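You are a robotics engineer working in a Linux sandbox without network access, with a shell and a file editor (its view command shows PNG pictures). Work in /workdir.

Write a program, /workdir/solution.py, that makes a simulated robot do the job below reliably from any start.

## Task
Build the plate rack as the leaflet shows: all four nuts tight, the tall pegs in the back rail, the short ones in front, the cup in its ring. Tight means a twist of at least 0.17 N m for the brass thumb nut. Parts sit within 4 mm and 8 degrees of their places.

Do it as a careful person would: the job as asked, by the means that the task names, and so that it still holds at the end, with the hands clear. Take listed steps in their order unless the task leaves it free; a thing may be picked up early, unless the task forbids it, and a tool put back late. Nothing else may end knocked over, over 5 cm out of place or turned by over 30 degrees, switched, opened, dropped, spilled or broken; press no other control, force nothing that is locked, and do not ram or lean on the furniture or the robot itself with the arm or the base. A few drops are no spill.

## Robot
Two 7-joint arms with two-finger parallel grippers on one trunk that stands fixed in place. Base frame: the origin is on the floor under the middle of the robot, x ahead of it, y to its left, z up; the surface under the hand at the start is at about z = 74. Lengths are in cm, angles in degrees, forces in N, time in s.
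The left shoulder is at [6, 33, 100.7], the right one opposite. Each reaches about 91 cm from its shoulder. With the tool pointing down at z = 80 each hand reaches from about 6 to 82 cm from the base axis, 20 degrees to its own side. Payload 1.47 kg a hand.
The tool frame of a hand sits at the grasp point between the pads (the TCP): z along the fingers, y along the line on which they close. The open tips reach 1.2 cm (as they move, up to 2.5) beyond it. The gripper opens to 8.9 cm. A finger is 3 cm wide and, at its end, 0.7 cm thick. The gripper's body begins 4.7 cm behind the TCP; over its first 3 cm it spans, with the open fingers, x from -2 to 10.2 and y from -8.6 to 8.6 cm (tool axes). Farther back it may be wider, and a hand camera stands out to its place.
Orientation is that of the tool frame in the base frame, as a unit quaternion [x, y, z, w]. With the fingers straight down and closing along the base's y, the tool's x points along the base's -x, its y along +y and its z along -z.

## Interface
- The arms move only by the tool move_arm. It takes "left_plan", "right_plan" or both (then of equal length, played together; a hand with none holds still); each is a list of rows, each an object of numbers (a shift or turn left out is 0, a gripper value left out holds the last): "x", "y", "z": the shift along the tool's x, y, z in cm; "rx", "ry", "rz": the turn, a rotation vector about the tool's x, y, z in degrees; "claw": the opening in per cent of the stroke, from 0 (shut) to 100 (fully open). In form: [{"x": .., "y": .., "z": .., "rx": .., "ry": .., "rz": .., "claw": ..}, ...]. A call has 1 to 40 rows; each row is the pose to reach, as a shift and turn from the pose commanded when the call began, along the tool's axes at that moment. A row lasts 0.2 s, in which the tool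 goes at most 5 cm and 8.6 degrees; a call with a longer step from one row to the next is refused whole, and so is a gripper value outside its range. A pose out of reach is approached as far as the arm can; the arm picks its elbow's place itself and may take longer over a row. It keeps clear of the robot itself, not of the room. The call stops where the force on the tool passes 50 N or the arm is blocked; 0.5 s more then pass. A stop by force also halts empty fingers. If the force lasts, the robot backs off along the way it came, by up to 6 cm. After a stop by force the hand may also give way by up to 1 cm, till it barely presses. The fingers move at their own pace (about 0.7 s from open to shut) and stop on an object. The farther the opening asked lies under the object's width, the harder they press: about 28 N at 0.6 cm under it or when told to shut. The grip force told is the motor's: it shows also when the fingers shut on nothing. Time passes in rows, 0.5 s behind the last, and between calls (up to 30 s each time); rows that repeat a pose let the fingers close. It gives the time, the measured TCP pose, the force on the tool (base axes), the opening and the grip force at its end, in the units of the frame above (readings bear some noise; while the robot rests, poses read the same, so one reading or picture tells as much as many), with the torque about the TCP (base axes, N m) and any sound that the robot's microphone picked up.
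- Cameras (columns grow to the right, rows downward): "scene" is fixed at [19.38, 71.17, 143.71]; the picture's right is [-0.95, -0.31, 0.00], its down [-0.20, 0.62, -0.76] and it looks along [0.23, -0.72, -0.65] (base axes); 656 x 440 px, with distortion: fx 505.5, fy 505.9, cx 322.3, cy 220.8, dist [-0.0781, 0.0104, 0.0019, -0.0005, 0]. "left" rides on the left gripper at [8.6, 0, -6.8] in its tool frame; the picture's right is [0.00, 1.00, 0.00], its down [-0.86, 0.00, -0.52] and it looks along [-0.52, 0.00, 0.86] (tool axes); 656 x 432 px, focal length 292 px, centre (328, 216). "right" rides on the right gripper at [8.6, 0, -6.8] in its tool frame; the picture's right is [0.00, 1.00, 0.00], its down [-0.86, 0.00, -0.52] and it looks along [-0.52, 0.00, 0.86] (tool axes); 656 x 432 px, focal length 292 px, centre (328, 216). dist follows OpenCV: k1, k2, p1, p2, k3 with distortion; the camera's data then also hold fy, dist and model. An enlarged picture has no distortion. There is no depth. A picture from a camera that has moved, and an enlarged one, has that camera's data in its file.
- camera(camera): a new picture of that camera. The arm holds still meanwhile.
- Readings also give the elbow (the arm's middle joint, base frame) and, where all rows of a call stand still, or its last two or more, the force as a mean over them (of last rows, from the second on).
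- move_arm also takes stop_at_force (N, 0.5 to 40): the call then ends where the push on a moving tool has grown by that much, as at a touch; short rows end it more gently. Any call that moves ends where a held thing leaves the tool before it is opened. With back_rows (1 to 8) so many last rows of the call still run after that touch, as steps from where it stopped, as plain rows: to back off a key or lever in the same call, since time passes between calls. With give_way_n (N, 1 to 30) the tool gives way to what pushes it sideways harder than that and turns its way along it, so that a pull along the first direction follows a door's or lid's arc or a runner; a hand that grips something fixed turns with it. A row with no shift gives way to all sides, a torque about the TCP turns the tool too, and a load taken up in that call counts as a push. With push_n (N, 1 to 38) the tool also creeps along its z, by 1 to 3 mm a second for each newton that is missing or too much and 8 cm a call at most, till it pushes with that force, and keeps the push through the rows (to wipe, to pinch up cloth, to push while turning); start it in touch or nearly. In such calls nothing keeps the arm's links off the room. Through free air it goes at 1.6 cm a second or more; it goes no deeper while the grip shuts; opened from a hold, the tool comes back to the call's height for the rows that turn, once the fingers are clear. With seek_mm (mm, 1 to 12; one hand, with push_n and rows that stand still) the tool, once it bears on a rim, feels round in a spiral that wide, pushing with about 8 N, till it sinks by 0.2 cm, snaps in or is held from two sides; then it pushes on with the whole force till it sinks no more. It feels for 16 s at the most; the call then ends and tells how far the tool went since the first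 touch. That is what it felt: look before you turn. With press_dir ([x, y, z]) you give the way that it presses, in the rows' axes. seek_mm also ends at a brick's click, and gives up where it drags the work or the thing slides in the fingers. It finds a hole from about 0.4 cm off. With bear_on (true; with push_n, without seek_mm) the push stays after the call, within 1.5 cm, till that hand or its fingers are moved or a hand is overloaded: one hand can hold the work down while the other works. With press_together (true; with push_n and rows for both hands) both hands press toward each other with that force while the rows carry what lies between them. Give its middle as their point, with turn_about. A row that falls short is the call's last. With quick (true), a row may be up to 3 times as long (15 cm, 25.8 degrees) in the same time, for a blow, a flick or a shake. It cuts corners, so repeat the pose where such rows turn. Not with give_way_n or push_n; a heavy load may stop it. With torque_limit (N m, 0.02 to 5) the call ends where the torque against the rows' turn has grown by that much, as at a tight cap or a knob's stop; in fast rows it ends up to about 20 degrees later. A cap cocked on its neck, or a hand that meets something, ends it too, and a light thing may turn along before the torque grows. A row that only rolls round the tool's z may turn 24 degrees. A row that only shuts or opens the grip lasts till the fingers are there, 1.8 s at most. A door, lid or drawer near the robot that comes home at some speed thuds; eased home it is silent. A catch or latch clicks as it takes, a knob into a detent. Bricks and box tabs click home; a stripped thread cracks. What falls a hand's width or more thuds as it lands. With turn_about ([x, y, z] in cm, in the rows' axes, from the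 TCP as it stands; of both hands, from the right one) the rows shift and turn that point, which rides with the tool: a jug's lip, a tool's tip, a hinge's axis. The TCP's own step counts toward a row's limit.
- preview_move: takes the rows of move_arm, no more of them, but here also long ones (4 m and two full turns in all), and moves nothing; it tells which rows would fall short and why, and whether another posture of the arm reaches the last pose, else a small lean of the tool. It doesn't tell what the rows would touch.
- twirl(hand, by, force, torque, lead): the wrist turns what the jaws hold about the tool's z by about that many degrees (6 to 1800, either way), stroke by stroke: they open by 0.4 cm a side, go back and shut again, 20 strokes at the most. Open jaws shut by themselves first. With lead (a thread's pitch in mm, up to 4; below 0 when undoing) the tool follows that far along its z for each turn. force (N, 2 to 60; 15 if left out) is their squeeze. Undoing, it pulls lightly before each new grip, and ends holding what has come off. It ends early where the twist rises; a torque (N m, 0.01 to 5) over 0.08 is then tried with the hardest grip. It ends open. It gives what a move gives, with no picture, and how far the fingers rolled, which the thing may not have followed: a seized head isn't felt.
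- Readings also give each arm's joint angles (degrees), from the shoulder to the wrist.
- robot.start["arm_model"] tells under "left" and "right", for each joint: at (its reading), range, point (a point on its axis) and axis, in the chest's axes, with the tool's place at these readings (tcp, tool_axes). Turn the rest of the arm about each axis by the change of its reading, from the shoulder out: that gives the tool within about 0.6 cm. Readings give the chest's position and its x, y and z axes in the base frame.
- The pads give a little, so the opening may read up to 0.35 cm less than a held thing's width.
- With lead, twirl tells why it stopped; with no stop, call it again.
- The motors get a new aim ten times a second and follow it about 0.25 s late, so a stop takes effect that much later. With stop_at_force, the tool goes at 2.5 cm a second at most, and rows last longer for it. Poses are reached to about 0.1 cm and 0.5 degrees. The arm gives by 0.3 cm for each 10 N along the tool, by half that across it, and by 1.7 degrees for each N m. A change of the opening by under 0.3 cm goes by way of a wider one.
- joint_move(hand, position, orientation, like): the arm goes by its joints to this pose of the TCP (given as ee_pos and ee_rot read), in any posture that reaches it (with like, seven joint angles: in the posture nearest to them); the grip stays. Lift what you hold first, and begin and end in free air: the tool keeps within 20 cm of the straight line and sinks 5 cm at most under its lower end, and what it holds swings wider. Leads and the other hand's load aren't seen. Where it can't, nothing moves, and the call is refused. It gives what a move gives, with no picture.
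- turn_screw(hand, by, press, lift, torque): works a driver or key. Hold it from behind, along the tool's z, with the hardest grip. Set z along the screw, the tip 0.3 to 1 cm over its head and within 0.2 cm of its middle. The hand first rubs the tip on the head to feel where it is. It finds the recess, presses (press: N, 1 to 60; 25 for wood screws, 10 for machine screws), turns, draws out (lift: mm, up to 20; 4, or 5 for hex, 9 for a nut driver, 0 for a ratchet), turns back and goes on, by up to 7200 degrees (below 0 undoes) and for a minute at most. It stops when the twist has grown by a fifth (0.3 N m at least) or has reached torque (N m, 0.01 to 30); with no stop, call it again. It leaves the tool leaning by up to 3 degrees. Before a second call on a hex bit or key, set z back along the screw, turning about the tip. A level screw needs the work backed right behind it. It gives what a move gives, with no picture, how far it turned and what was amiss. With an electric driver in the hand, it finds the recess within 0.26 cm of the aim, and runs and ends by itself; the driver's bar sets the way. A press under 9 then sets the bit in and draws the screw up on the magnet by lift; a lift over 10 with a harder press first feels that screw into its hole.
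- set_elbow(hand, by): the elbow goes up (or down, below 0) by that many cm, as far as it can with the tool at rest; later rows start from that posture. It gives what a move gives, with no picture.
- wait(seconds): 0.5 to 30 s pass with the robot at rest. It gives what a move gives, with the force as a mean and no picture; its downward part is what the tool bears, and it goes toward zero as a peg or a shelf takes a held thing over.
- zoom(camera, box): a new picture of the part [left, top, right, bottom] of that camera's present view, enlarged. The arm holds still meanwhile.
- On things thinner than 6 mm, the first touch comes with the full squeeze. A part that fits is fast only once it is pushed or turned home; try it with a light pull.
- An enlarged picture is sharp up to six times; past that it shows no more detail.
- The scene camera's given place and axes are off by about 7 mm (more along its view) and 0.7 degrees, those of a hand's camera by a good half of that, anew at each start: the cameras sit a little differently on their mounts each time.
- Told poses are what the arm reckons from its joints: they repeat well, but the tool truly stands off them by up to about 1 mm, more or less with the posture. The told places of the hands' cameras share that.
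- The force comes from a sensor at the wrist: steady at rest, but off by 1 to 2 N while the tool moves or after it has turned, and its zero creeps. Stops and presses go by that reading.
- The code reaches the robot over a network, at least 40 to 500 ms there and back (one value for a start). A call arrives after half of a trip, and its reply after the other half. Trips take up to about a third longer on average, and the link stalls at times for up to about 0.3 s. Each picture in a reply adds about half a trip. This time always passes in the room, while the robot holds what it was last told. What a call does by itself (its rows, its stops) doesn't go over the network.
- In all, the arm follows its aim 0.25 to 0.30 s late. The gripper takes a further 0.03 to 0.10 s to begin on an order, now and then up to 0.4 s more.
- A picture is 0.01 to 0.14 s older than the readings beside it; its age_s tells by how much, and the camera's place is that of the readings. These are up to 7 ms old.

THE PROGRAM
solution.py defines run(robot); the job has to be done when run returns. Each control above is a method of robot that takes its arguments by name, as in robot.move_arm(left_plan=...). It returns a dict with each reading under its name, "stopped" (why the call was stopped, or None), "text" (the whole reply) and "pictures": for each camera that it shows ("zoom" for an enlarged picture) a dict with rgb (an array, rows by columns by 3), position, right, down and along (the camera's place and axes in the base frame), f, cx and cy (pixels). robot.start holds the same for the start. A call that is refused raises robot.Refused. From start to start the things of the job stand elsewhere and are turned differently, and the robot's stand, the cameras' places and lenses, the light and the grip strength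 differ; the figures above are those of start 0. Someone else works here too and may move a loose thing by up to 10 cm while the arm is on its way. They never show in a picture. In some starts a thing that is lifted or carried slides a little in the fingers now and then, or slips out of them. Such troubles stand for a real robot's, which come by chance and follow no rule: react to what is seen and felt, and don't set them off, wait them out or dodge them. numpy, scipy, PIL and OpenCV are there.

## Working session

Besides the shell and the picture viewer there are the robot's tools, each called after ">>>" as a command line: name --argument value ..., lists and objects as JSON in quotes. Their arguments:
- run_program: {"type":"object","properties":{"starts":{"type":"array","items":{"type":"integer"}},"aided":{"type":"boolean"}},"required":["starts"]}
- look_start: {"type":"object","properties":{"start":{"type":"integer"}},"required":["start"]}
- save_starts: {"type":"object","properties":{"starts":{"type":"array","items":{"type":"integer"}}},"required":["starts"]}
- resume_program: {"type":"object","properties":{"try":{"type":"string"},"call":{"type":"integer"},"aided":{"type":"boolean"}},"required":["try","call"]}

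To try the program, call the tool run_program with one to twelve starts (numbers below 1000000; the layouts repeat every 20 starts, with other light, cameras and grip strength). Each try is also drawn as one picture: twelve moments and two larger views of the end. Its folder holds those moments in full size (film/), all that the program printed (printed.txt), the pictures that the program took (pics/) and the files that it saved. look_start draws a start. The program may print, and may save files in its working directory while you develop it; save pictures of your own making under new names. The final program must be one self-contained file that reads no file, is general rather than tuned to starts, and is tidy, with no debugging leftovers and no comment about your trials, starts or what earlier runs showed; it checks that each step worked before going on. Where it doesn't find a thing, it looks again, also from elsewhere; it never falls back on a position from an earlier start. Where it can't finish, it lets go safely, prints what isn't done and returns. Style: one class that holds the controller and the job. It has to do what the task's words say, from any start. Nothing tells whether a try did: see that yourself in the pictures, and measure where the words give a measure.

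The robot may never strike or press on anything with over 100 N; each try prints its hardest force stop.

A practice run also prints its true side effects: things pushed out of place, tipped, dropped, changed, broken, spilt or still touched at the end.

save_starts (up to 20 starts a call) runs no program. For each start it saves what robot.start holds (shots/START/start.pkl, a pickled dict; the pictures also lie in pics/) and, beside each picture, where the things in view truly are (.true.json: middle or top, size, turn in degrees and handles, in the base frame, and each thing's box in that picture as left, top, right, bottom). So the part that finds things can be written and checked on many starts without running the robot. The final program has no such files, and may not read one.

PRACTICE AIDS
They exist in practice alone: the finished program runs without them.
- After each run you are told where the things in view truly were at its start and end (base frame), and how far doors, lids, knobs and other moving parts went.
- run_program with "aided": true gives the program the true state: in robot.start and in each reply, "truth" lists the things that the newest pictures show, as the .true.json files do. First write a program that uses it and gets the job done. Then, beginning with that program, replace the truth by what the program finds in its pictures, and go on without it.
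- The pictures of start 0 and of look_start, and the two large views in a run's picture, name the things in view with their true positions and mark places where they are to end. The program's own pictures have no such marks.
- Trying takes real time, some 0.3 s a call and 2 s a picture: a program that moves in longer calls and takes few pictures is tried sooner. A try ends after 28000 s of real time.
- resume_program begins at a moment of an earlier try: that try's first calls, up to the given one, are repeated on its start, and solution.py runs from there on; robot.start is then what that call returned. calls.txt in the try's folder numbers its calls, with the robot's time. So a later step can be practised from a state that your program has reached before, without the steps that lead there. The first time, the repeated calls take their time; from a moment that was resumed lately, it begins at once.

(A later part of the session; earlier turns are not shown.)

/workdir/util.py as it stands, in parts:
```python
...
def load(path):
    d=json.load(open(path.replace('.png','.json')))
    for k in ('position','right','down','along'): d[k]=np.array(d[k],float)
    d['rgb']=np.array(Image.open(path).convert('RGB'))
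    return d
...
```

```bash
cd /workdir; sed -n 481,943p src/control.py
```

```text
                    found.append((np.mean(pegs), stand.pose))
            return [frame for share, frame in sorted(found, key=lambda one: -one[0]) if share > .55]

        likely = apply(self.board, (BOARD_MIDDLE + 28, 0, 0)) if self.stand is None else self.stand[:3, 3]
        self.stand = self.search('peg stand', stands_in, [likely])[0]
        log('stand', place_and_turn(self.stand))  #D

    def calibrate(self, rails):
        """Finds how the working hand's camera truly sits, from the rails' holes seen from several sides."""
        middle = np.mean([rail[:3, 3] for rail in rails], axis=0) + (0, 0, SIZE['rail'][2])
        views, way = [], -1 if self.wrist_roll() > 0 else 1
        for roll, distance, aside in ((-90, 21, 0), (0, 30, 11), (0, 30, -11), (90, 21, 0)):
            yaw = self.bearing(middle) + way * roll
            views.append(self.view_from_above(apply(pose(middle, (0, 0, yaw)), (0, aside, 0)), distance, yaw))
        mount = NOMINAL_MOUNT
        for freedom in ((1, 1, 1, 0, 1, 3), (1, 1, 1, 0, 1, 3), (1, 1, 0, 0, 0, 3)):
            sightings = []
            for view, (number, rail) in product(views, enumerate(rails)):
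                view.camera = view.tool @ mount
                free = self.unhidden(view, 'rail', rail)
                result = max((fit(free, 'rail', rail @ pose((0, y, 0)), freedom, (1, .6, .3, .15, .1)) for y in (0, -1, 1)),
                             key=lambda result: result.share)
                if convincing('rail', result, .25):
                    sightings.append((number, result.match))
            if sightings:
                mount, rails, scatter = refine_mount(mount, sightings, rails)
        if len({id(match.view) for _, match in sightings}) < len(views) or scatter > .08:
            raise LookupError('the rails were not seen well enough to check the camera by')
        log('mount', self.hand, place_and_turn(inv(NOMINAL_MOUNT) @ mount), scatter, len(sightings))  #D
        self.mounts[self.hand] = mount

    def survey(self):
        """Finds the board, the leaflet and the loose parts, and checks the left camera."""
        self.use('left')
        self.untwist()
        self.board = (self.boards_in(self.look()) or [None])[0]
        self.find_board()
        for calibrated in (False, True):
            middle = self.workplace = apply(self.board, (BOARD_MIDDLE, 0, 0))
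            self.view_from_above(middle - (3, -4, 0), 39, 0)
            self.leaflet, view = None, self.look()
            self.board = (self.boards_in(view) or [self.board])[0]
            self.leaflet = (self.leaflets_in(view) or self.search('leaflet', self.leaflets_in, [middle + (5, 0, 0)]))[0]
            log('board', place_and_turn(self.board), 'leaflet', place_and_turn(self.leaflet))  #D
            if not calibrated:
                self.loose['cup'] = detect(view, 'cup', TABLE, 1)
                self.calibrate(detect(view, 'rail', TABLE, 1) or
                               self.search('rail', lambda view: detect(view, 'rail', TABLE, 1)))
        kinds = ('bearer', 'rail', 'nut', 'cup')
        self.loose = {kind: [] for kind in ENTRY}
        self.take_stock(view, kinds)
        self.find_stand()
        self.take_stock(self.view_from_above(middle + (-12, -27, 0), 33), kinds)
        self.take_stock(self.view_from_above(middle + (-6, 26, 0), 33, 75), kinds)
        if not self.loose['cup']:
            self.search('cup', lambda view: self.take_stock(view, ['cup']), [middle + (-16, 26, 0)])

    def track_board(self, view):
        """Brings the board's pose up to date; gives it as measured, or None if the view does not show it there."""
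        stage = self.stage()
        board = fit(self.unhidden(view, stage, self.board), stage, self.board, upright_freedom(stage, .05))
        log(stage, place_and_turn(inv(self.board) @ board.pose), board.share, board.seen)  #D
        if not convincing(stage, board, .1):
            return None
        self.board = pose((*board.pose[:2, 3], TABLE), (0, 0, heading(board.pose[:, 0])))
        return board.pose

    def seat_in(self, view, seat):
        """The pose of a seat as measured in a view, or None."""
        board = self.track_board(view)
        if board is None or seat.kind not in PEGS:
            return None if board is None else board @ seat.local
        local = pose(RAIL_SEATS[PEGS.index(seat.kind)])
        rail = fit(self.unhidden(view, 'rail', self.board @ local), 'rail', board @ local, (.1, .1, 0, 0, 0, .3), (.15, .1))
        log('rail', place_and_turn(inv(board @ local) @ rail.pose), rail.share, rail.seen)  #D
        return rail.pose @ inv(local) @ seat.local

    def sight(self, kind, frame, freedom):
        """Where a close look shows a part that should be at this pose, or None.  Of a standing peg only the top counts."""
        mark, offset = ('peg top', pose((0, 0, SIZE[kind][2]))) if kind in PEGS and upright(frame) else (kind, pose())
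        view = self.look(np.vstack([apply(frame @ offset, hull(mark)) + (x, y, 0) for x, y in product((-1.6, 1.6), repeat=2)]))
        result = fit(self.unhidden(view, kind, frame), mark, frame @ offset, freedom, (.4, .2, .1),
                     edges if upright(frame) else outline)
        log('sight', kind, place_and_turn(inv(frame @ offset) @ result.pose), result.share, result.seen)  #D
        return result.pose @ inv(offset) if convincing(mark if upright(frame) else 'stray', result, .2, True) else None

    def sits(self, seat):
        return self.sight(seat.kind, self.board @ seat.local, (.3, .3, .1, 0, 0, seat.kind in BARS)) is not None

    def review(self, seats):
        """Looks at fitted parts, from several sides if need be, and reopens the seats of those that are not there."""
        for shift in ((-4, -4, 5), (-2, 7, 5), (-2, -13, 5)):
            if self.track_board(self.view_from_above(self.board[:3, 3] + shift, 30)) is None:
                self.find_board()
            seats = [seat for seat in seats if not self.sits(seat)]
            if not seats:
                return
        for seat in seats:
            seat.done, self.mislaid = False, (self.board @ seat.local)[:2, 3]
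        raise LookupError(f'a {seats[0].kind} is not in its place')

    def measure_grip(self):
        """Finds how the held part sits between the fingers; tells whether it was seen well."""
        kind, grip = self.held.kind, self.held.grip
        leeway = np.vstack([apply(grip, hull(kind)) + shift for shift in ((1, 0, 1), (-.5, 0, -.3))] + [(-1, 0, -1)])
        view = self.look(apply(self.tool(), leeway))
        freedom = (.3, .15, .1, .6 if kind in PEGS else 0, 1, .6 if kind in BARS else 0)
        best = fit(view, kind, view.tool @ grip, freedom, (.4, .2, .1, .06))
        if best.share < .85:
            for x, z, pitch in product((0, -.7, .7), (0, .7, 1.4), (0, -5, 5, -11, 11, -18, 18)):
                trial = fit(view, kind, view.tool @ pose((x, 0, z), (0, pitch, 0)) @ grip,
                            np.multiply(freedom, (3, 1, 8, 1, 5, 1)), (.6, .4, .2, .1, .06))
                if trial.share > best.share + .05 and trial.seen > .2:
                    best = trial
        log('grip', kind, 'change', place_and_turn(inv(view.tool @ grip) @ best.pose), best.share, best.seen)  #D
        if convincing(kind, best, .2, True):
            self.held.grip = inv(view.tool) @ best.pose
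        return convincing(kind, best, .2, True)

    # Picking

    def choose_grip(self, kind, frame, target):
        """The hand and the stances with which a part is best taken from frame to target."""
        opening, lying = SIZE[kind][1] + PLAY[kind], kind not in BARS and not upright(frame)
        obstacles, choices = self.obstacles(kind, frame), []
        frames, shifts = [frame], (0, -2, 2, -4.5, 1.5 - SIZE[kind][0] / 2) if kind in BARS else (0,)
        if lying and kind in PEGS:
            frames, shifts = [frame, turned(kind, frame, (0, 180, 0))], (0, 1 - SIZE[kind][2] / 3)
        place_turns = (0, 180) if kind in BARS else range(0, 360, 15)
        pick_turns = place_turns if abs(frame[2, 2]) > .97 else (0, 180)
        hands = ['left'] if kind in BARS else self.shoulders
        for hand, at, tilt, shift in product(hands, frames, range(LEAST_TILT * lying, 49 + 16 * lying, 8), shifts):
            picks = [self.unwound(grip_stance(kind, at, long_heading(kind, at) + turn, tilt, shift), hand) for turn in pick_turns]
            strains = [self.strain(pick, opening, obstacles, hand) for pick in picks]
            for number in np.argsort(strains)[:1 + lying]:
                pick, grip = picks[number], grip_on(kind, at, picks[number])
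                for turn in place_turns:
                    place = self.unwound(placing_stance(kind, grip, target, heading(target[:, 0]) + turn), hand)
                    lean = abs(heading((-grip[2, 2], grip[0, 2])) - place[4])
                    if lean > (95 if at[2, 2] < -.7 else 1):
                        break
                    cost = (strains[number] + 1.5 * self.strain(place, opening, obstacles, hand) + (tilt ** 2 + place[4] ** 2) / 650 +
                            abs(shift) / 2 + abs(place[3] - pick[3]) / 200 + abs(wrap(turn, 180)) / 60 + lean / 4 +
                            (hand != self.hand) + (hand not in self.mounts))
                    choices.append(Record(cost=cost, hand=hand, frame=at, pick=pick, place=place, shift=shift))
        return min(choices, key=lambda choice: choice.cost)

    def at_hand(self, kind):
        return self.loose[kind] + [self.slot_pose(kind, slot) for slot in self.filled_slots.get(kind, ())]

    def strike_off(self, kind, frame):
        """Forgets a loose part; unless it turns up in the fingers, it will be sought from here."""
        self.loose[kind] = [other for other in self.loose[kind] if norm(middle_of(kind, other - frame)) > 1]
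        if kind in PEGS:
            self.filled_slots[kind] = [slot for slot in self.filled_slots[kind]
                                       if norm(middle_of(kind, self.slot_pose(kind, slot) - frame)) > 1]
        self.mislaid = middle_of(kind, frame)[:2]

    def next_part(self, kind):
        """The pose of the part of this kind that is to be taken next: first any that lies on the board, last any that fell over."""
        def finds(view):
            self.track_board(view)
            plain = self.mislaid is None and kind not in PEGS and self.take_stock(view, [kind])
            return plain or self.take_strays(view, kind, checked)

        def rank(frame):
            x, y, _ = apply(inv(self.board), middle_of(kind, frame))
            return (abs(x - BOARD_MIDDLE) > 18 or abs(y) > 8, not upright(frame),
                    norm(frame[:2, 3] - self.shoulders['left'][:2]))

        if self.mislaid is not None or not self.at_hand(kind):
            checked = []
            with suppress(RuntimeError):
                self.search(kind, finds, [] if self.mislaid is None else [np.r_[self.mislaid, TABLE]])
            self.mislaid = None
        if not self.at_hand(kind):
            raise RuntimeError(f'no {kind} is to be seen')
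        return min(self.at_hand(kind), key=rank)

    def look_closely(self, kind, frame):
        """The pose of a part that is about to be picked, seen from right above it."""
        in_stand = any(np.allclose(frame, self.slot_pose(kind, slot)) for slot in self.filled_slots.get(kind, ()))
        if in_stand:
            view = self.look(apply(self.stand, hull('stand') * 1.1))
            stand = fit(self.unhidden(view, 'stand', self.stand), 'stand', self.stand, upright_freedom('stand'))
            if not convincing('stand', stand, .25):
                self.find_stand()
                raise LookupError('the peg stand was not where it had been seen')
            frame, self.stand = stand.pose @ inv(self.stand) @ frame, stand.pose
        seen = self.sight(kind, frame, upright_freedom(kind) if upright(frame) else stray_freedom(kind, .25))
        self.strike_off(kind, frame)
        if seen is None:
            raise LookupError(f'the {kind} was not where it had been seen')
        return frame if in_stand else seen

    def pick(self, kind, frame, target):
        """Takes up a part in such a way that it can be stood on target."""
        plan = self.choose_grip(kind, frame, target)
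        log('plan', kind, plan.hand, plan.cost, plan.pick, plan.place, plan.shift)  #D
        self.use(plan.hand)
        self.untwist()
        if self.hand not in self.mounts:
            self.calibrate([self.board @ seat.local for seat in self.seats if seat.kind == 'rail'])
        width, opening = SIZE[kind][1], SIZE[kind][1] + PLAY[kind]
        self.travel(raised(plan.pick, 6.5), opening)
        seen = self.look_closely(kind, plan.frame)
        turn = wrap(long_heading(kind, seen) - long_heading(kind, plan.frame)) if kind in BARS or abs(seen[2, 2]) < .9 else 0
        stance = grip_stance(kind, seen, plan.pick[3] + turn, plan.pick[4], plan.shift)
        depth = min(6, .5 + top_of(kind, seen) - apply(tool_pose(stance), hand_corners(opening))[:, 2].min())
        self.glide(steps(self.stance, raised(stance, depth), 1.5))
        if not self.lower(depth, 7, .4) or self.stance[2] < stance[2] + .4:
            self.set_opening(0)
            if -.55 < self.read('opening') - width < .45:
                grip = grip_on(kind, seen, np.r_[self.tool()[:3, 3], stance[3:]])
                self.held, self.mislaid = Record(kind=kind, grip=grip, place_yaw=plan.place[3]), None
                return
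            self.set_opening(opening)
        if self.filled_slots.get(kind):
            self.find_stand()
        raise LookupError(f'the fingers did not get hold of the {kind}')

    # Setting right what fell over

    def free_spot(self, kind, frame):
        """A pose on the bare table, not far from the part, with room all round."""
        def cost(spot):
            points = apply(spot, hull(kind))
            off_board = (abs(apply(inv(self.board), points) - (BOARD_MIDDLE, 0, 0)) - np.divide(SIZE['board'], 2))[:, :2].max(axis=1)
            return norm((spot - frame)[:2, 3]) / 15 - min(tree.query(points[:, :2])[0].min(), off_board.min(), 8)

        tree, span = cKDTree(self.obstacles(kind, frame)[:, :2]), 31 - SIZE[kind][0] / 2
        return min((pose(self.workplace + (x, y, 0), (0, 0, 90)) for x in range(-16, 1, 2) for y in np.linspace(-span, span, 15)),
                   key=cost)

    def put_down(self, spot):
        """Lowers the held part onto the table until it or a finger touches, and lets go; gives its pose."""
        self.travel(raised(self.unwound(placing_stance(self.held.kind, self.held.grip, spot, self.held.place_yaw)), 1.5))
        self.lower(3.5, 4, .12)
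        self.check_hold()
        frame = self.part_pose()
        self.let_go()
        self.glide(steps(self.stance, raised(self.stance, 5), 1.))
        return frame

    def tip_over(self, middle, way, width):
        """Rolls a bar of this present width onto its next face, with the shut fingertips on its upper edge."""
        edge = middle[:2] + way[:2] * (width / 2 + .25)
        height = sum(SIZE['rail'][1:]) - width
        self.travel(np.r_[edge, TABLE + height + finger_reach(0) + 2.5, self.stance[3], 0])
        self.set_opening(0)
        self.lower(3, 4, .12)
        self.play(steps(self.stance, self.stance + np.r_[3.6 * way[:2], 0, 0, 0], .1), push_n=5)
        self.take_bearings()
        self.glide(steps(self.stance, raised(self.stance, 5), 1.))

    def set_right(self, kind, frame):
        """Takes a part that has fallen over to a free spot and turns it there by a quarter turn toward upright."""
        spot = self.free_spot(kind, frame)
        self.pick(kind, frame, spot)
        _, top_side, top_down = self.tool()[:3, :3].T @ frame[:3, 2]
        width = self.read('opening')
        frame = self.put_down(spot)
        if kind in BARS and (width < np.mean(SIZE[kind][1:]) or top_down > 0):
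            self.tip_over(middle_of(kind, frame), -np.sign(top_side) * self.tool()[:3, 1], width)
        elif kind in PEGS:
            self.loose[kind].append(pose((*frame[:2, 3], TABLE)))
            self.mislaid = None

    # Fitting

    def bring(self, target, height):
        """Holds the part exactly over target."""
        goal = raised(placing_stance(self.held.kind, self.held.grip, target, self.stance[3]), height)
        if abs(goal[3] - self.stance[3]) < .1 and abs(goal[4] - self.stance[4]) < .7:
            goal[3:] = self.stance[3:]
        over = raised(goal, max(0, self.stance[2] - goal[2]))
        self.glide(steps(self.stance, over, 1.5, 4.) + steps(over, goal, 1.))
        for _ in range(2):
            part = self.part_pose()
            error = target[:3, 3] + (0, 0, height) - part[:3, 3]
            turn = wrap(heading(target[:, 0]) - heading(part[:, 0]), 180) if self.held.kind == 'rail' else 0
            log('bring', error, turn)  #D
            if norm(error[:2]) < .07 and abs(error[2]) < .15 and abs(turn) < .3:
                return
            self.play([self.stance + np.r_[.7 * error, .7 * turn * (abs(turn) > .3), 0]] * 2)

    def over_seat(self, seat):
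        """Carries the part to where the camera sees both it and its seat; gives the seat's pose."""
        kind = seat.kind
        for height in (0, 7, 0):
            target = self.board @ seat.local
            stance = placing_stance(kind, self.held.grip, target, self.held.place_yaw)
            ahead, aside = pose(turn=(0, 0, stance[3] - heading(self.board[:, 0])))[:2, :2].T
            x = seat.local[0, 3]
            spot = {'bearer': (.7 * x, 0), 'nut': (np.clip(x - 6 * ahead[0], -9, 9), -3 * ahead[1]), 'rail': (5 * ahead[0], 0),
                    'cup': (x, 0) + 7.5 * aside * np.sign(aside @ (1, -1.1))}.get(kind, (x, 0))
            stance[:3] += apply(self.board, (*spot, STUD_TOP + 2.2 + height)) - target[:3, 3]
            stance[2] = max(stance[2], self.travel_height(stance, stance, SIZE[kind][1]) if kind == 'cup' else 0)
            self.travel(stance)
            if self.measure_grip():
                target = self.seat_in(self.look(), seat)
                if target is not None:
                    return target
                if height:
                    self.find_board()
        self.put_down(self.free_spot(kind, self.part_pose()))
        raise LookupError(f'the {kind} and its place were not both to be seen')

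    def gap(self, target):
        """How far the held part stands over its seat."""
        self.check_hold()
        return self.part_pose()[2, 3] - target[2, 3]

    def feel_for_seat(self, force):
        self.play([self.stance] * 3, push_n=force, seek_mm=2.5, press_dir=(-self.aim[2, :3]).tolist())
        self.take_bearings()

    def let_go(self):
        kind, self.held, self.mislaid = self.held.kind, None, self.part_pose()[:2, 3]
        self.set_opening(SIZE[kind][1] + PLAY[kind])
        self.settle()

    def push_home(self, target):
        """Lowers the held part and feels its way past every edge that it catches on; tells whether it is down."""
        kind = self.held.kind
        home = .8 if kind == 'nut' else .28
        for force in (8, 8, 11, 14):
            self.lower(self.gap(target) + .9, 10 if kind in BARS else 6, .2, .6)
            log('gap', kind, self.gap(target), (self.part_pose() - target)[:2, 3])  #D
            if home < self.gap(target) < ENTRY[kind] + .3:
                self.feel_for_seat(force)
                log('gap after seek', kind, self.gap(target), (self.part_pose() - target)[:2, 3])  #D
            if not home < self.gap(target) < ENTRY[kind] - .5:
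                break
        return -.35 < self.gap(target) < home

    def has_entered(self, seat):
        """Whether the held part stands squarely on this seat's studs, or in its hole or ring, however high."""
        offset = inv(self.board @ seat.local) @ self.part_pose()
        square = seat.kind not in BARS or norm(offset[1:3, 0]) < .035
        return seat.kind == self.held.kind and square and norm(offset[:2, 3]) < .6 and offset[2, 3] < ENTRY[seat.kind] - .2

    def insert(self, seat):
        """Sets the held part onto its studs, or into its hole or ring."""
        kind, entry, target = seat.kind, ENTRY[seat.kind], self.board @ seat.local
        for _ in range(4):
            if not self.has_entered(seat):
                target = self.over_seat(seat)
                self.bring(target, entry + .3)
            if self.push_home(target):
                seen = self.sight(kind, self.part_pose(), (.3, .3, .05, 0, kind in BARS, kind in BARS))
                if seen is not None and norm((seen - target)[:2, 3]) < .8 and abs(seen[2, 0]) < (.035 if kind in BARS else .09):
                    return
            if kind in BARS and self.measure_grip() and self.has_entered(seat):
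                self.let_go()  # pulled back, it would jam and lift the board
                raise LookupError(f'the {kind} stuck on its studs')
            self.bring(target, entry + 1)
        raise LookupError(f'the {kind} did not go into its place')

    def turning_range(self):
        """The span of yaw, half a turn at most, through which the hand rolls most easily where it stands."""
        obstacles, free = self.obstacles(), []
        obstacles = obstacles[obstacles[:, 2] > self.stance[2]]
        for yaw in self.stance[3] - self.wrist_roll() + np.arange(-160, 161, 5):
            stance = np.r_[self.stance[:3], yaw, 0]
            points = apply(tool_pose(stance), hand_corners(3.3))
            crowded = len(obstacles) and cKDTree(obstacles).query(points)[0].min() < 2
            if self.room_behind(stance, 3.3) > 1.2 and not crowded:
                free.append(yaw)
        spans = np.split(free, np.nonzero(np.diff(free) > 6)[0] + 1)
        span = min(spans, key=lambda span: abs(span - self.stance[3]).min(initial=999))
        if len(span) < 10:
            raise RuntimeError('there is no room to turn the nut')
        low = np.clip(self.stance[3] - self.wrist_roll() - 85, span[0], max(span[0], span[-1] - 170))
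        return low, min(low + 170, span[-1])

    def stroke(self, place, yaws, pace, twist):
        """Turns the nut from one yaw toward the other, following its thread; tells whether the twist was reached."""
        start, end = np.r_[place, yaws[0], 0], np.r_[place, yaws[1], 0]
        end[2] = max(TABLE + SIZE['frame'][2] + NUT_GRIP_HEIGHT, end[2] - NUT_PITCH * (yaws[0] - yaws[1]) / 360)
        centred = np.r_[place, self.stance[3], 0]
        self.glide(steps(self.stance, centred, 1., 4.) + steps(centred, start, 4., 22.))
        self.play([self.stance], (0,))
        gripped = abs(self.read('opening') - SIZE['nut'][1]) < .45
        stopped = gripped and self.play(steps(self.stance, end, 4., pace), torque_limit=twist)
        self.play([self.stance], (SIZE['nut'][1] + PLAY['nut'],))
        if not gripped:
            raise LookupError('the nut is not on its stud')
        return bool(stopped) and 'torque' in stopped

    def screw_down(self):
        """Runs the held nut down its stud and tightens it."""
        place = self.part_pose()[:3, 3] + (0, 0, NUT_GRIP_HEIGHT)
        low, high = self.turning_range()
        middle = np.clip(self.stance[3] - self.wrist_roll(), low + 22, high - 22)
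        self.let_go()
        log('screw', low, high, place)  #D
        for _ in range(int(10 * 360 / (high - low))):
            snug = self.stroke(place, (high, low), 22., SNUG_TWIST)
            place[2] = self.stance[2]
            if snug and any(self.stroke(place, (middle + 22, middle - 22), 3., twist) for twist in TIGHT_TWISTS):
                log('turned', _ * (high - low))  #D
                return
        raise LookupError('the nut does not come tight')

    # The job

    def fit_part(self, seat):
        """Fits a part into this seat, or into the one that it has fallen into."""
        kind = seat.kind
        if not self.held:
            frame = self.next_part(kind)
            if not upright(frame):
                self.set_right(kind, frame)
                raise LookupError(f'the {kind} had to be turned upright first')
            self.pick(kind, frame, self.board @ seat.local)
        seat = next((other for other in self.seats if not other.done and self.has_entered(other)), seat)
        self.insert(seat)
        if kind == 'nut':
            self.screw_down()
        else:
            self.let_go()
        self.glide(steps(self.stance, raised(self.stance, 4.5), 1.5))
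        seat.done, self.mislaid = True, None
        if kind == 'bearer' or not self.sits(seat):
            self.review([seat])

    def assemble(self):
        for seat in self.seats:
            while not seat.done:
                self.checkpoint()  #D
                self.persist(9, self.fit_part, seat)
        self.review([seat for seat in self.seats if seat.kind not in BARS])

    def persist(self, tries, step, *arguments):
        for _ in range(tries):
            try:
                return step(*arguments)
            except LookupError as trouble:
                if type(trouble) is not LookupError: raise  #D
                print(f'Trying again: {trouble}.')
                log('TROUBLE', trouble)  #D
        raise RuntimeError('a step went wrong time and again')

    def withdraw(self):
        """Sets down what the hand still holds and takes the hand up, clear of everything."""
        for _ in range(3):
            with suppress(LookupError, self.robot.Refused):
                if self.held:
                    self.put_down(self.free_spot(self.held.kind, self.part_pose()))
                return self.rise()

    def build(self):
        try:
            if not self.mounts:  #D
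                self.persist(4, self.survey)
            self.persist(3, self.assemble)
            print('The rack is built.')
        except (RuntimeError, self.robot.Refused) as trouble:
            missing = [seat.kind for seat in self.seats if not seat.done]
            print(f'Stopped: {trouble}. Not done:', ', '.join(missing) or 'the last check')
        finally:
            self.withdraw()
```

```bash
cd /workdir; cat src/dev.py exp_rec.py; sed -i "s/x=m.group(1).split()/x=m.group(1).replace(',',' ').split()/" ev.py; python3 ev.py 015
```

```text
import sys, pickle, base64, traceback, zlib
np.set_printoptions(linewidth=250, suppress=True, precision=2)
LOG, VIEWS, STATES, FITS = [], [], {}, []
def log(*a):
    LOG.append(' '.join(' '.join(f'{x:.3g}' if isinstance(x, float) else str(x) for x in a).replace('array', '').replace('[ ', '[').split()).replace(' ]', ']').replace('[ ', '['))
class Spy:
    def __init__(s, r): s.r = r; s.start = r.start; s.Refused = r.Refused; s.n = 0; s.drop = None; s.planned = set(); s.rng = np.random.default_rng()
    def __getattr__(s, name):
        def f(**k):
            h = s.b.hand
            if name == 'move_arm' and s.b.held and s.drop and len(k[h + '_plan']) > 4:
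                s.drop[0] -= 1
            if name == 'move_arm' and s.b.held and s.drop and s.drop[0] < 0:
                rows = k[h + '_plan']; i = int(s.drop[1] * (len(rows) - 2)); s.drop = None
                rows = [dict(r) for r in (rows + rows[-1:] * 3)[:i + 4]]; rows[i]['claw'] = (SIZE[s.b.held.kind][1] + 1.) / .089
                s.r.move_arm(**{h + '_plan': rows}); s.n += 1; log('DROP', s.b.held.kind, i, len(k[h + '_plan']))
                r = s.r.move_arm(**{h + '_plan': [dict(claw=0 if s.b.held.kind != 'cup' else 80)]})
                if s.b.held.kind == 'cup': r[h + '_opening'] = 0.
                r['stopped'] = 'the held thing left the tool; the commanded pose is now the measured one'
            else:
                r = getattr(s.r, name)(**k)
            s.n += 1
            if name in ('camera', 'zoom'):
                p = list(r['pictures'].values())[0]; b = s.b
                VIEWS.append(dict(p, rgb=cv2.imencode('.png', p['rgb'])[1].tobytes(), tool=b.tool(), opening=b.read('opening'), hand=h, truth=r.get('truth'),
                                  tag=traceback.extract_stack()[-3].name, args={k: v for k, v in sys._getframe(2).f_locals.items() if k in ('kind', 'frame', 'freedom')}, state=b.state()))
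                log(f'#{s.n} V{len(VIEWS)-1}', VIEWS[-1]['tag'], round(p['f'] / 292, 1))
            else:
                rows = k.get(h + '_plan', [])
                T = pose(r[h + '_ee_pos'], Rotation.from_quat(r[h + '_ee_rot']).as_rotvec(degrees=True))
                ang = np.array([heading((-T[1, 1], T[0, 1])), heading((-T[2, 2], T[2, 0])), np.degrees(T[2, 1])])
                log(f'#{s.n} t{r["time"]}', h[0], name.replace('move_arm', 'mv'), len(rows) or '', {a: v for a, v in k.items() if 'plan' not in a and a not in ('hand', 'press_dir')} or '',
                    np.array(r[h + '_ee_pos']), ang.round(1), *(('F', np.array(r[h + '_ft_force']), 'M', np.array(r[h + '_moment'])) if len(k) > 1 and 'elbow' not in name else ()), f"o{r[h + '_opening']}/{r[h + '_finger_force']:.0f}", *[w.upper() for w in ('thud', 'crack', 'click', 'sound') if w in r['text']],
                    'J', *[round(r[h + '_joint angles'][j]) for j in (0, 2, 5, 6)], 'ez', round(r[h + '_elbow'][2]), (r['stopped'] or '').replace("; the commanded pose now lies on the row's line, as far along as the tool got", ' LINE').replace('the force on the tool changed by as much as was asked', 'FORCE').replace('; the commanded pose is now the measured one', ' MEAS').replace(' (left hand)', '').replace(' (right hand)', ''),
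                    {a: v for a, v in r.items() if any(w in a for w in ('sound', 'rolled', 'strokes', 'touch', 'heard'))} or '')
            return r
        return f
class Dev(RackBuilder):
    def state(self):
        return pickle.dumps({k: v for k, v in vars(self).items() if k not in ('robot', 'reading')})
    def checkpoint(self):
        n = sum(s.done for s in self.seats)
        STATES[n] = (self.robot.n, self.state(), {k: v for k, v in self.reading.items() if k not in ('pictures', 'truth', 'text')})
        log('==== SEAT', n, 'call', self.robot.n)
        if DROPS and n not in self.robot.planned:
            self.robot.planned.add(n); rng = self.robot.rng
            if rng.random() < DROPS.get(self.seats[n].kind[0], 0): self.robot.drop = [int(rng.random() < .25), rng.random()]
        if n >= STOP_AT: raise RuntimeError('dev stop')
def run(robot):
    spy = Spy(robot)
    if RESUME:
        n, state, reading = pickle.loads(zlib.decompress(base64.b64decode(RESUME)))
        blank = dict(rgb=np.zeros((432, 656, 3), np.uint8), f=292., cx=328., cy=216.)
        spy.start = {**reading, 'pictures': {'left': blank, 'right': blank}}; spy.n = n
    b = spy.b = Dev(spy)
    if RESUME: vars(b).update(pickle.loads(state))
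    try:
        EXPERIMENT(b) if 'EXPERIMENT' in globals() else b.build()
    except Exception:
        print(traceback.format_exc()[-900:]); log(traceback.format_exc())
    finally:
        open('log.txt', 'w').write('\n'.join(LOG) + '\n'); pickle.dump(STATES, open('states.pkl', 'wb'))
        for i in range(0, len(VIEWS), 20): pickle.dump(VIEWS[i:i + 20], open(f'views{i:03}.pkl', 'wb'))
def EXPERIMENT(b):
    if not b.mounts: b.persist(4, b.survey)
    for n, seat in enumerate(b.seats):
        if seat.done: continue
        if n >= STOP_AT: break
        STATES[n] = (b.robot.n, b.state(), {k: v for k, v in b.reading.items() if k not in ('pictures', 'truth', 'text')}); log('==== SEAT', n, 'call', b.robot.n)
        rng = b.robot.rng
        b.robot.drop = [int(rng.random() < .25), rng.random()] if rng.random() < DROPS.get(seat.kind[0], 0) else None
        try:
            with contextlib.redirect_stdout(None):
                while not seat.done: b.persist(9, b.fit_part, seat)
        except RuntimeError as e:
            print('FAIL', n, e); log('FAIL', e); b.withdraw()
            if n < 4: return
    try: b.review([s for s in b.seats[4:] if s.done])
    except LookupError as e: print(e)
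    b.withdraw()
import contextlib
015_start41 
  5: D s x*2 noreach s x*2 s noreach s x*2 s x*2 s x noreach s (z77.4 u-0.1 0.67) s x*2 (z77.3 u-0.0 0.65) s noreach s x s x s (z77.3 u0.0 0.65) s (z77.2 u-0.0 0.68) s x s x*2 s x s (z77.2 u-0.1 0.69) x s*2 x s*4 x*2 s*2
  6: D s (z74.7 u1.0 0.96)
  7: s noreach s*2 (z77.3 u0.0 0.64) s x s*2 (z77.4 u0.0 0.67) x s (z77.5 u-0.0 0.61) s x noreach s (z77.3 u-0.0 0.69) s (z77.3 u-0.0 0.63) s x s x s (z77.5 u-0.0 0.69) x s x s*3 x noreach s*2 (z77.3 u0.0 0.66) noreach s*2 x noreach s*2 (z77.3 u0.0 0.65) noreach s*2 (z77.3 u0.0 0.65) s x s*2 (z77.4 u0.0 0.66) s noreach s (z77.7 u-0.0
  8: s x*2 s x*3 s*2 (z78.0 u0.0 0.71) x*2 s*2 x s*2 noreach s x s x*3 s x s (z77.3 u-0.0 0.61) (z77.0 u-0.1 0.62) (z75.7 u0.4 0.64) s (z77.6 u-0.4 0.61) s (z76.4 u0.0 0.61) (z79.5 u0.2 0.63) s x s x*2 s x*2 s (z74.4 u0.0 0.77)
  10: D s (z78.3 u0.1 0.91) UP
  17: D s*2 x s*2 x*2 s x s x noreach s x s x s*2 x*3 s x s (z77.5 u0.2 0.69) s x (z78.4 u0.0 0.66) x s (z77.4 u0.0 0.62) x*2 s*2 x (z76.2 u-0.2 0.75) moved s x (z79.4 u1.0 0.79) moved s*2 x*3 s x s x s x*2 s*2 (z75.3 u-0.0 0.61) x*2 s (z75.5 u0.2 0.62) (z74.2 u0.1 0.63) x s x*2 s x s x*2 s x*3 s x s noreach s*2 (z76.6 u-0.4 0.63) s x
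  18: D s x*2 s*2 x s*3 x*2 s*3 x*2 s (z77.2 u0.0 0.68) (z76.3 u-0.0 0.65) x s (z79.6 u-0.0 0.63) x s*5 FAIL
015_start43 
  0: D s (z75.1 u1.0 0.87)
  1: D s (z76.2 u1.0 0.88)
  4: D heldup nofit
  5: slip s (z74.6 u1.0 0.93) D s x (z74.7 u1.0 0.95)
  8: D s (z74.5 u-0.0 0.85)
  10: D s x (z77.2 u0.0 0.88) miss s (z75.4 u0.0 0.76)
  11: D s (z74.5 u-0.0 0.88) UP
  12: c118 moved s x*3 s*2 x noreach s x*2 s x s x noreach s x s*2 noreach s x s*2 noreach s x (z78.5 u0.2 0.74) moved s x (z77.4 u0.2 0.7) x s x*2 (z76.2 u-0.1 0.9) c126 miss s (z77.1 u0.0 0.67) (z77.2 u0.4 0.68) x s (z77.0 u-0.0 0.66) s x*3 noreach s x s x*2 s x*3 noreach FAIL
015_start44 
  3: D s (z77.4 u1.0 0.97)
  4: D s (z74.7 u1.0 0.98)
  10: D s (z77.2 u0.2 0.93) UP
  15: D s (z75.7 u0.0 0.86) UP moved s (z74.5 u-0.1 0.83)
  17: noreach*9 FAIL
015_start46 
  1: D s x*2 s*8 x s*7 FAIL
015_start51 
  0: D s (z75.0 u1.0 0.82)
  1: D s (z75.0 u1.0 0.85) stuck s (z76.2 u1.0 0.83)
  3: D s (z78.2 u1.0 0.99)
  4: D s (z74.5 u1.0 0.79) moved s (z74.5 u1.0 0.8) moved s (z74.5 u1.0 0.83) moved s (z75.1 u-1.0 0.8)
  6: D s (z79.2 u1.0 0.98)
  7: c35.6 UP s (z74.5 u1.0 0.81) moved s (z74.5 u1.0 0.82) moved s (z75.1 u-1.0 0.8) c32.1 UP s (z74.5 u1.0 0.85) nofit unseen s (z74.5 u1.0 0.83) moved s (z74.5 u1.0 0.85) moved s (z74.5 u1.0 0.81) moved FAIL
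015_start54 
  1: D s (z75.0 u1.0 0.85)
  2: D s (z77.6 u1.0 1.)
  4: D s (z80.0 u0.1 0.65) noreach s (z77.6 u-0.1 0.7) noreach s (z77.6 u-0.1 0.64) noreach s (z77.6 u-0.1 0.66) noreach s (z77.6 u-0.1 0.67) s (z80.0 u-0.0 0.69) s x*2 s (z79.2 u-0.1 0.64) (z80.1 u0.0 0.61) (z79.0 u0.1 0.61) s (z77.4 u-0.0 0.67) x*2 s*2 x*2 (z79.1 u0.0 0.6) s (z79.3 u0.0 0.63) x*2 s (z78.7 u-0.1 0.72) UP s noreach s
015_start58 
  0: D s (z74.9 u1.0 0.84)
  4: D s (z74.6 u1.0 0.98) slip s (z74.7 u1.0 0.97)
  6: slip s (z74.7 u1.0 0.99)
  11: D s (z74.4 u0.0 0.93)
  12: UP
  13: D s (z75.7 u0.1 0.84) UP
015_start59 
  0: D s (z76.2 u1.0 0.86)
  3: D s (z80.4 u-0.1 0.71) (z77.7 u-0.0 0.94) UP s (z74.9 u-1.0 0.93) UP s (z75.0 u-1.0 0.7) (z74.8 u-1.0 0.98) UP s (z74.9 u-1.0 0.97) UP s (z74.9 u-1.0 0.97) UP s (z74.9 u-1.0 0.98) UP s (z74.9 u-1.0 0.98) UP s (z75.0 u-1.0 0.95) UP FAIL
```

```bash
cd /workdir; cat seg.sh ctx.sh t2.py dv.py; ./seg.sh 015_start44 16 17 | cut -c1-200 | head -70
```

```text
#!/bin/bash
# seg.sh RUN FROMSEAT [TOSEAT]
awk -v a=$2 -v b=${3:-$2} '/^==== SEAT/{on=($3>=a&&$3<=b)} on' runs/$1/log.txt | sed -e "s/stopped in row/row/; s/'stop_at_force': /saf/; s/it sank and bears again, or is held from two sides/SANK/; s/the left tool went since the first touch/went/; s/the right tool went since the first touch/went/; s/ ez [0-9]*//" | cut -c1-${W:-190}
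#!/bin/bash
# ctx.sh RUN PATTERN BEFORE AFTER [N]
grep -m${5:-1} -B$3 -A$4 -E "$2" runs/${1/_/_start}/log.txt | sed -e "s/stopped in row/row/; s/'stop_at_force': /saf/; s/'torque_limit': /tq/; s/it sank and bears again, or is held from two sides/SANK/; s/the [a-z]* tool went since the first touch/went/; s/view_from_above/vfa/; s/the torque grew by the amount asked/TORQUE/" | cut -c1-${W:-170}
"""t2.py cols scale run:idx ... : redo what the builder did with each view and draw the last fit"""
from dv import *
ims=[];L=[];C={}
for a in sys.argv[3:]:
    run,idx=a.split(':'); run=run.replace('_','_start')
    V=C.setdefault(run,None) or views(run); C[run]=V
    for i in map(int,idx.split(',')):
        b,v=builder(V[i]); seat=([s for s in b.seats if not s.done]+[None])[0]; FITS.clear()
        try:
            if v.tag=='over_seat': b.seat_in(v,seat)
            elif v.tag=='measure_grip': b.measure_grip(); FITS.sort(key=lambda f:f[2].share*f[2].seen)
            elif v.tag=='sight': b.sight(**V[i]['args'])
        except LookupError as e: print(e)
        if FITS: vv,k,r=FITS[-1]; ims.append(draw(vv,[r],2)); L.append(f'{a[:6]} {i} {v.tag} {k} {r.share:.2f} {r.seen:.2f}')
        else: ims.append(draw(v,[],2,False)); L.append(f'{a[:6]} {i} {v.tag}')
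grid(ims,L,int(sys.argv[1]),float(sys.argv[2])/2)
import pickle,time,glob,sys
exec(open('/workdir/src/vision.py').read()+open('/workdir/src/control.py').read())
from show import shots, grid
from lay import truth
np.set_printoptions(linewidth=200,suppress=True,precision=2)
def log(*a): print(*(f'{x:.3f}' if isinstance(x,float) else x for x in a))
def views(run):
    V=[]
    for f in sorted(glob.glob(f'/workdir/runs/{run}/views*.pkl')): V+=pickle.load(open(f,'rb'))
    return V
def builder(s):
    """a builder frozen at a saved view"""
    b=RackBuilder.__new__(RackBuilder); vars(b).update(pickle.loads(s['state']))
    p=dict(s,rgb=cv2.imdecode(np.frombuffer(s['rgb'],np.uint8),1))
    v=make_view(p,s['tool'],b.mounts.get(b.hand,NOMINAL_MOUNT),s['opening']); v.tag=s['tag']
    b.tool=lambda: s['tool']; b.look=lambda *a: v; b.reading={b.hand+'_opening':s['opening']}
    return b,v
def draw(v,fits=(),k=2,mask=True):
    im=v.rgb.copy()
    if mask: im[v.clear==0]=im[v.clear==0]*.8+(0,0,70)
    im=cv2.resize(im,None,fx=k,fy=k,interpolation=cv2.INTER_CUBIC).clip(0,255).astype('u1')
    for f in fits:
        m=f.match
        if m is None: continue
        for p,g in zip(project(v,apply(f.pose,m.points)),m.good):
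            cv2.circle(im,tuple(int(x) for x in (p+.5)*k),2,(0,255,0) if g else (255,0,255),-1)
    return im
def tpose(o):
    n=o['name'];c=o['centre']
    if 'board' in n: return 'board',pose((c[0],c[1],74),(0,0,o['yaw']))@pose((-4,0,0))
    if 'bearer' in n: return 'bearer',pose((c[0],c[1],c[2]-1),(0,0,o['yaw']+90))
    for k in ('rail','cup','nut','tall peg','short peg'):
        if k in n: return k,pose((c[0],c[1],c[2]-SIZE[k][2]/2),(0,0,o['yaw']))
    return n,None
_fit=fit; FITS=[]
def fit(view,*a,**k):
    r=_fit(view,*a,**k); FITS.append((view,a[0],r)); return r
if __name__=='__main__':
    V=views(sys.argv[1]); idx=[i for a in sys.argv[4:] for i in range(int(a.split('-')[0]),min(len(V),int(a.split('-')[-1])+1))]
    grid([builder(V[i])[1].rgb for i in idx],[f"{i} {V[i]['tag']}" for i in idx],int(sys.argv[2]),float(sys.argv[3]))
==== SEAT 16 call 639
plan short peg right 0.576 [57.75 -21.48 80.4 -28.6 0.] [45.57 10.06 82.75 86.61 0.] 0
#640 t1195.8 r mv 24 [57.76 -21.46 87.03] [-28.6 0.3 -0.1] o2.09/0 J 34 -23 52 35
#641 V132 look_closely 1.8
#642 V133 sight 3.7
sight short peg [-0.03 -0.01 0. 0. 0. -0.] 0.896 1
#643 t1197.4 r mv 4 [57.75 -21.44 84.53] [-28.6 0.3 -0.1] o2.09/0 J 33 -22 48 34
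#644 t1200.6 r mv 13 {saf7} [57.78 -21.5 80.47] [-28.6 0.3 0.1] F [-0.2 0.4 0.1] M [-0.06 -0.03 0.] o2.09/0 J 32 -20 43 32
#645 t1201.8 r mv 2 [57.78 -21.5 80.48] [-28.6 0.3 -0.1] o1.2/24 J 32 -20 43 32
#646 t1208.2 r mv 29 [49.7 9.87 87.71] [86.5 0. 0.2] o1.2/24 J 44 1 60 -42
#647 V134 measure_grip 2
grip short peg change [0.03 0.02 -0.02 0.04 0.74 -0.] 0.92 0.532
#648 V135 over_seat 1
rack [-0.03 0. 0.02 0. 0. 0.13] 1 0.221
rail [-0.01 -0.01 0. 0. 0. 0.03] 1 0.345
#649 t1210.6 r mv 8 [45.52 10.04 84.86] [86.7 0.8 0.3] o1.2/24 J 46 2 52 -39
bring [0.04 0. -0.03] 0
#650 t1213.3 r mv 21 {saf6} [45.54 9.98 84.31] [86.7 0.8 0.1] F [0. -0.3 -0.2] M [-0.03 0.02 0.] o1.2/24 J 45 2 51 -39 row 11: FORCE LINE
gap short peg 1.43 [-0.04 -0.06]
#651 t1231.3 r mv 3 {'push_n': 8, 'seek_mm': 2.5} [45.59 9.97 82.84] [85.9 1.7 0.2] F [-1.9 3.2 7.6] M [0.14 0.12 0.02] o1.2/24 J 44 4 48 -38 {'went': [0.02, -0.09, -0.04]}
gap after seek short peg -0.0337 [0.03 0.02]
#652 V136 sight 3.5
sight short peg [0.05 -0.05 0. -0. 0. -0.] 0.864 0.458
#653 t1233.0 r mv 2 [45.59 9.97 82.84] [85.7 1.7 0.2] o2.09/0 J 44 4 48 -38
#654 t1234.8 r mv 6 [45.61 9.5 86.73] [86.7 0.8 -0.] o2.09/0 J 43 4 54 -39
#655 V137 sight 3.8
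sight short peg [-0. -0. 0.03 0. 0. 0.] 0.875 1
==== SEAT 17 call 655
plan short peg right 9.38 [33.68 13.67 76.5 -44.55 56.] [32.14 15.15 79.84 135. -38.55] 0
#656 t1240.2 r mv 25 [34.88 13.3 88.34] [-31.6 50.9 -0.] o2.09/0 J 93 -21 72 125
#657 t1241.1 r set_elbow {'by': 25} [34.9 13.29 88.35] [-31.5 51. 0.] o2.09/0 J 93 -21 72 125
#658 t1242.1 r mv 6 [34.9 13.29 88.35] [-31.5 51. 0.] o2.09/0 J 93 -21 72 125
#659 t1243.0 r set_elbow {'by': 25} [34.9 13.29 88.35] [-31.5 51. 0.] o2.09/0 J 93 -21 72 125
TROUBLE the arm did not get to where it was sent
plan short peg right 9.38 [33.68 13.67 76.5 -44.55 56.] [32.14 15.15 79.84 135. -38.55] 0
#660 t1244.9 r mv 6 [34.9 13.29 88.35] [-31.5 51. 0.] o2.09/0 J 93 -21 72 125
#661 t1245.7 r set_elbow {'by': 25} [34.9 13.29 88.35] [-31.5 51. 0.] o2.09/0 J 93 -21 72 125
#662 t1246.7 r mv 6 [34.9 13.29 88.35] [-31.5 51. 0.] o2.09/0 J 93 -21 72 125
#663 t1247.6 r set_elbow {'by': 25} [34.9 13.29 88.35] [-31.5 51. 0.] o2.09/0 J 93 -21 72 125
TROUBLE the arm did not get to where it was sent
plan short peg right 9.38 [33.68 13.67 76.5 -44.55 56.] [32.14 15.15 79.84 135. -38.55] 0
#664 t1249.5 r mv 6 [34.9 13.29 88.35] [-31.5 51. 0.] o2.09/0 J 93 -21 72 125
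#665 t1250.4 r set_elbow {'by': 25} [34.9 13.29 88.35] [-31.5 51. 0.] o2.09/0 J 93 -21 72 125
#666 t1251.4 r mv 6 [34.9 13.29 88.35] [-31.5 51. 0.] o2.09/0 J 93 -21 72 125
#667 t1252.3 r set_elbow {'by': 25} [34.9 13.29 88.35] [-31.5 51. 0.] o2.09/0 J 93 -21 72 125
TROUBLE the arm did not get to where it was sent
plan short peg right 9.38 [33.68 13.67 76.5 -44.55 56.] [32.14 15.15 79.84 135. -38.55] 0
#668 t1254.1 r mv 6 [34.9 13.29 88.35] [-31.5 51. 0.] o2.09/0 J 93 -21 72 125
#669 t1255.0 r set_elbow {'by': 25} [34.9 13.29 88.35] [-31.5 51. 0.] o2.09/0 J 93 -21 72 125
#670 t1256.0 r mv 6 [34.9 13.29 88.35] [-31.5 51. 0.] o2.09/0 J 93 -21 72 125
#671 t1256.9 r set_elbow {'by': 25} [34.9 13.29 88.35] [-31.5 51. 0.] o2.09/0 J 93 -21 72 125
TROUBLE the arm did not get to where it was sent
plan short peg right 9.38 [33.68 13.67 76.5 -44.55 56.] [32.14 15.15 79.84 135. -38.55] 0
#672 t1258.7 r mv 6 [34.9 13.29 88.35] [-31.5 51. 0.] o2.09/0 J 93 -21 72 125
#673 t1259.6 r set_elbow {'by': 25} [34.9 13.29 88.35] [-31.5 51. 0.] o2.09/0 J 93 -21 72 125
#674 t1260.6 r mv 6 [34.9 13.29 88.35] [-31.5 51. 0.] o2.09/0 J 93 -21 72 125
#675 t1261.5 r set_elbow {'by': 25} [34.9 13.29 88.35] [-31.5 51. 0.] o2.09/0 J 93 -21 72 125
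TROUBLE the arm did not get to where it was sent
plan short peg right 9.38 [33.68 13.67 76.5 -44.55 56.] [32.14 15.15 79.84 135. -38.55] 0
#676 t1263.5 r mv 6 [34.9 13.29 88.35] [-31.5 51. 0.] o2.09/0 J 93 -21 72 125
#677 t1264.3 r set_elbow {'by': 25} [34.9 13.29 88.35] [-31.5 51. 0.] o2.09/0 J 93 -21 72 125
#678 t1265.3 r mv 6 [34.9 13.29 88.35] [-31.5 51. 0.] o2.09/0 J 93 -21 72 125
#679 t1266.2 r set_elbow {'by': 25} [34.9 13.29 88.35] [-31.5 51. 0.] o2.09/0 J 93 -21 72 125
TROUBLE the arm did not get to where it was sent
plan short peg right 9.38 [33.68 13.67 76.5 -44.55 56.] [32.14 15.15 79.84 135. -38.55] 0
#680 t1268.1 r mv 6 [34.9 13.29 88.35] [-31.5 51. 0.] o2.09/0 J 93 -21 72 125
#681 t1269.0 r set_elbow {'by': 25} [34.9 13.29 88.35] [-31.5 51. 0.] o2.09/0 J 93 -21 72 125
#682 t1270.0 r mv 6 [34.9 13.29 88.35] [-31.5 51. 0.] o2.09/0 J 93 -21 72 125
#683 t1270.8 r set_elbow {'by': 25} [34.9 13.29 88.35] [-31.5 51. 0.] o2.09/0 J 93 -21 72 125
TROUBLE the arm did not get to where it was sent
```

```bash
cd /workdir; python3 -c "
import pickle,numpy as np
s=pickle.load(open('shots/0/start.pkl','rb'))
for h in ('left','right'):
    m=s['arm_model'][h]
    for k,v in m.items(): print(h,k,np.round(v,2).tolist() if not isinstance(v,str) else v)
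print([k for k in s['arm_model']])
"; grep -l preview *.py runs/*/calls.txt | head; sed -n 655,660p runs/015_start44/calls.txt | cut -c1-600; ls runs/015_start44 | head -30; du -sh runs; df -h . | tail -1
```

```text
left at [39.98, -10.0, -12.69, 121.5, -2.36, 68.27, -151.62]
left range [[-175.0, 175.0], [-116.0, 118.0], [-175.0, 175.0], [-3.0, 181.0], [-175.0, 175.0], [-95.0, 178.0], [-175.0, 175.0]]
left point [[6.0, 33.0, 0.0], [6.0, 33.0, 0.0], [2.1, 36.27, 28.86], [6.71, 33.91, 29.74], [37.38, 17.72, 24.26], [37.38, 17.72, 24.26], [44.07, 14.11, 14.56]]
left axis [[0.0, 0.0, -1.0], [0.64, 0.77, 0.0], [0.13, -0.11, -0.98], [0.46, 0.89, -0.04], [-0.82, 0.44, 0.37], [0.47, 0.88, 0.0], [-0.0, 0.0, 1.0]]
runs/002_start2/calls.txt
655 1234.9 s zoom
656 1240.2 s move_arm
657 1241.1 s set_elbow
658 1242.1 s move_arm
659 1243.0 s set_elbow
660 1244.9 s move_arm
calls.txt
film
film.png
log.txt
pics
printed.txt
solution.py
states.pkl
views000.pkl
views020.pkl
views040.pkl
views060.pkl
views080.pkl
views100.pkl
views120.pkl
views140.pkl
4.0G	runs
/dev/vda        252G  5.4G   76G   7% /Traceback (most recent call last):
  File "<string>", line 6, in <module>
    for k,v in m.items(): print(h,k,np.round(v,2).tolist() if not isinstance(v,str) else v)
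                                    ~~~~~~~~^^^^^
    return _wrapfunc(a, 'round', decimals=decimals, out=out)
    return _wrapit(obj, method, *args, **kwds)
    result = getattr(arr, method)(*args, **kwds)
numpy._core._exceptions._UFuncOutputCastingError: Cannot cast ufunc 'multiply' output from dtype('float64') to dtype('bool') with casting rule 'same_kind'
```

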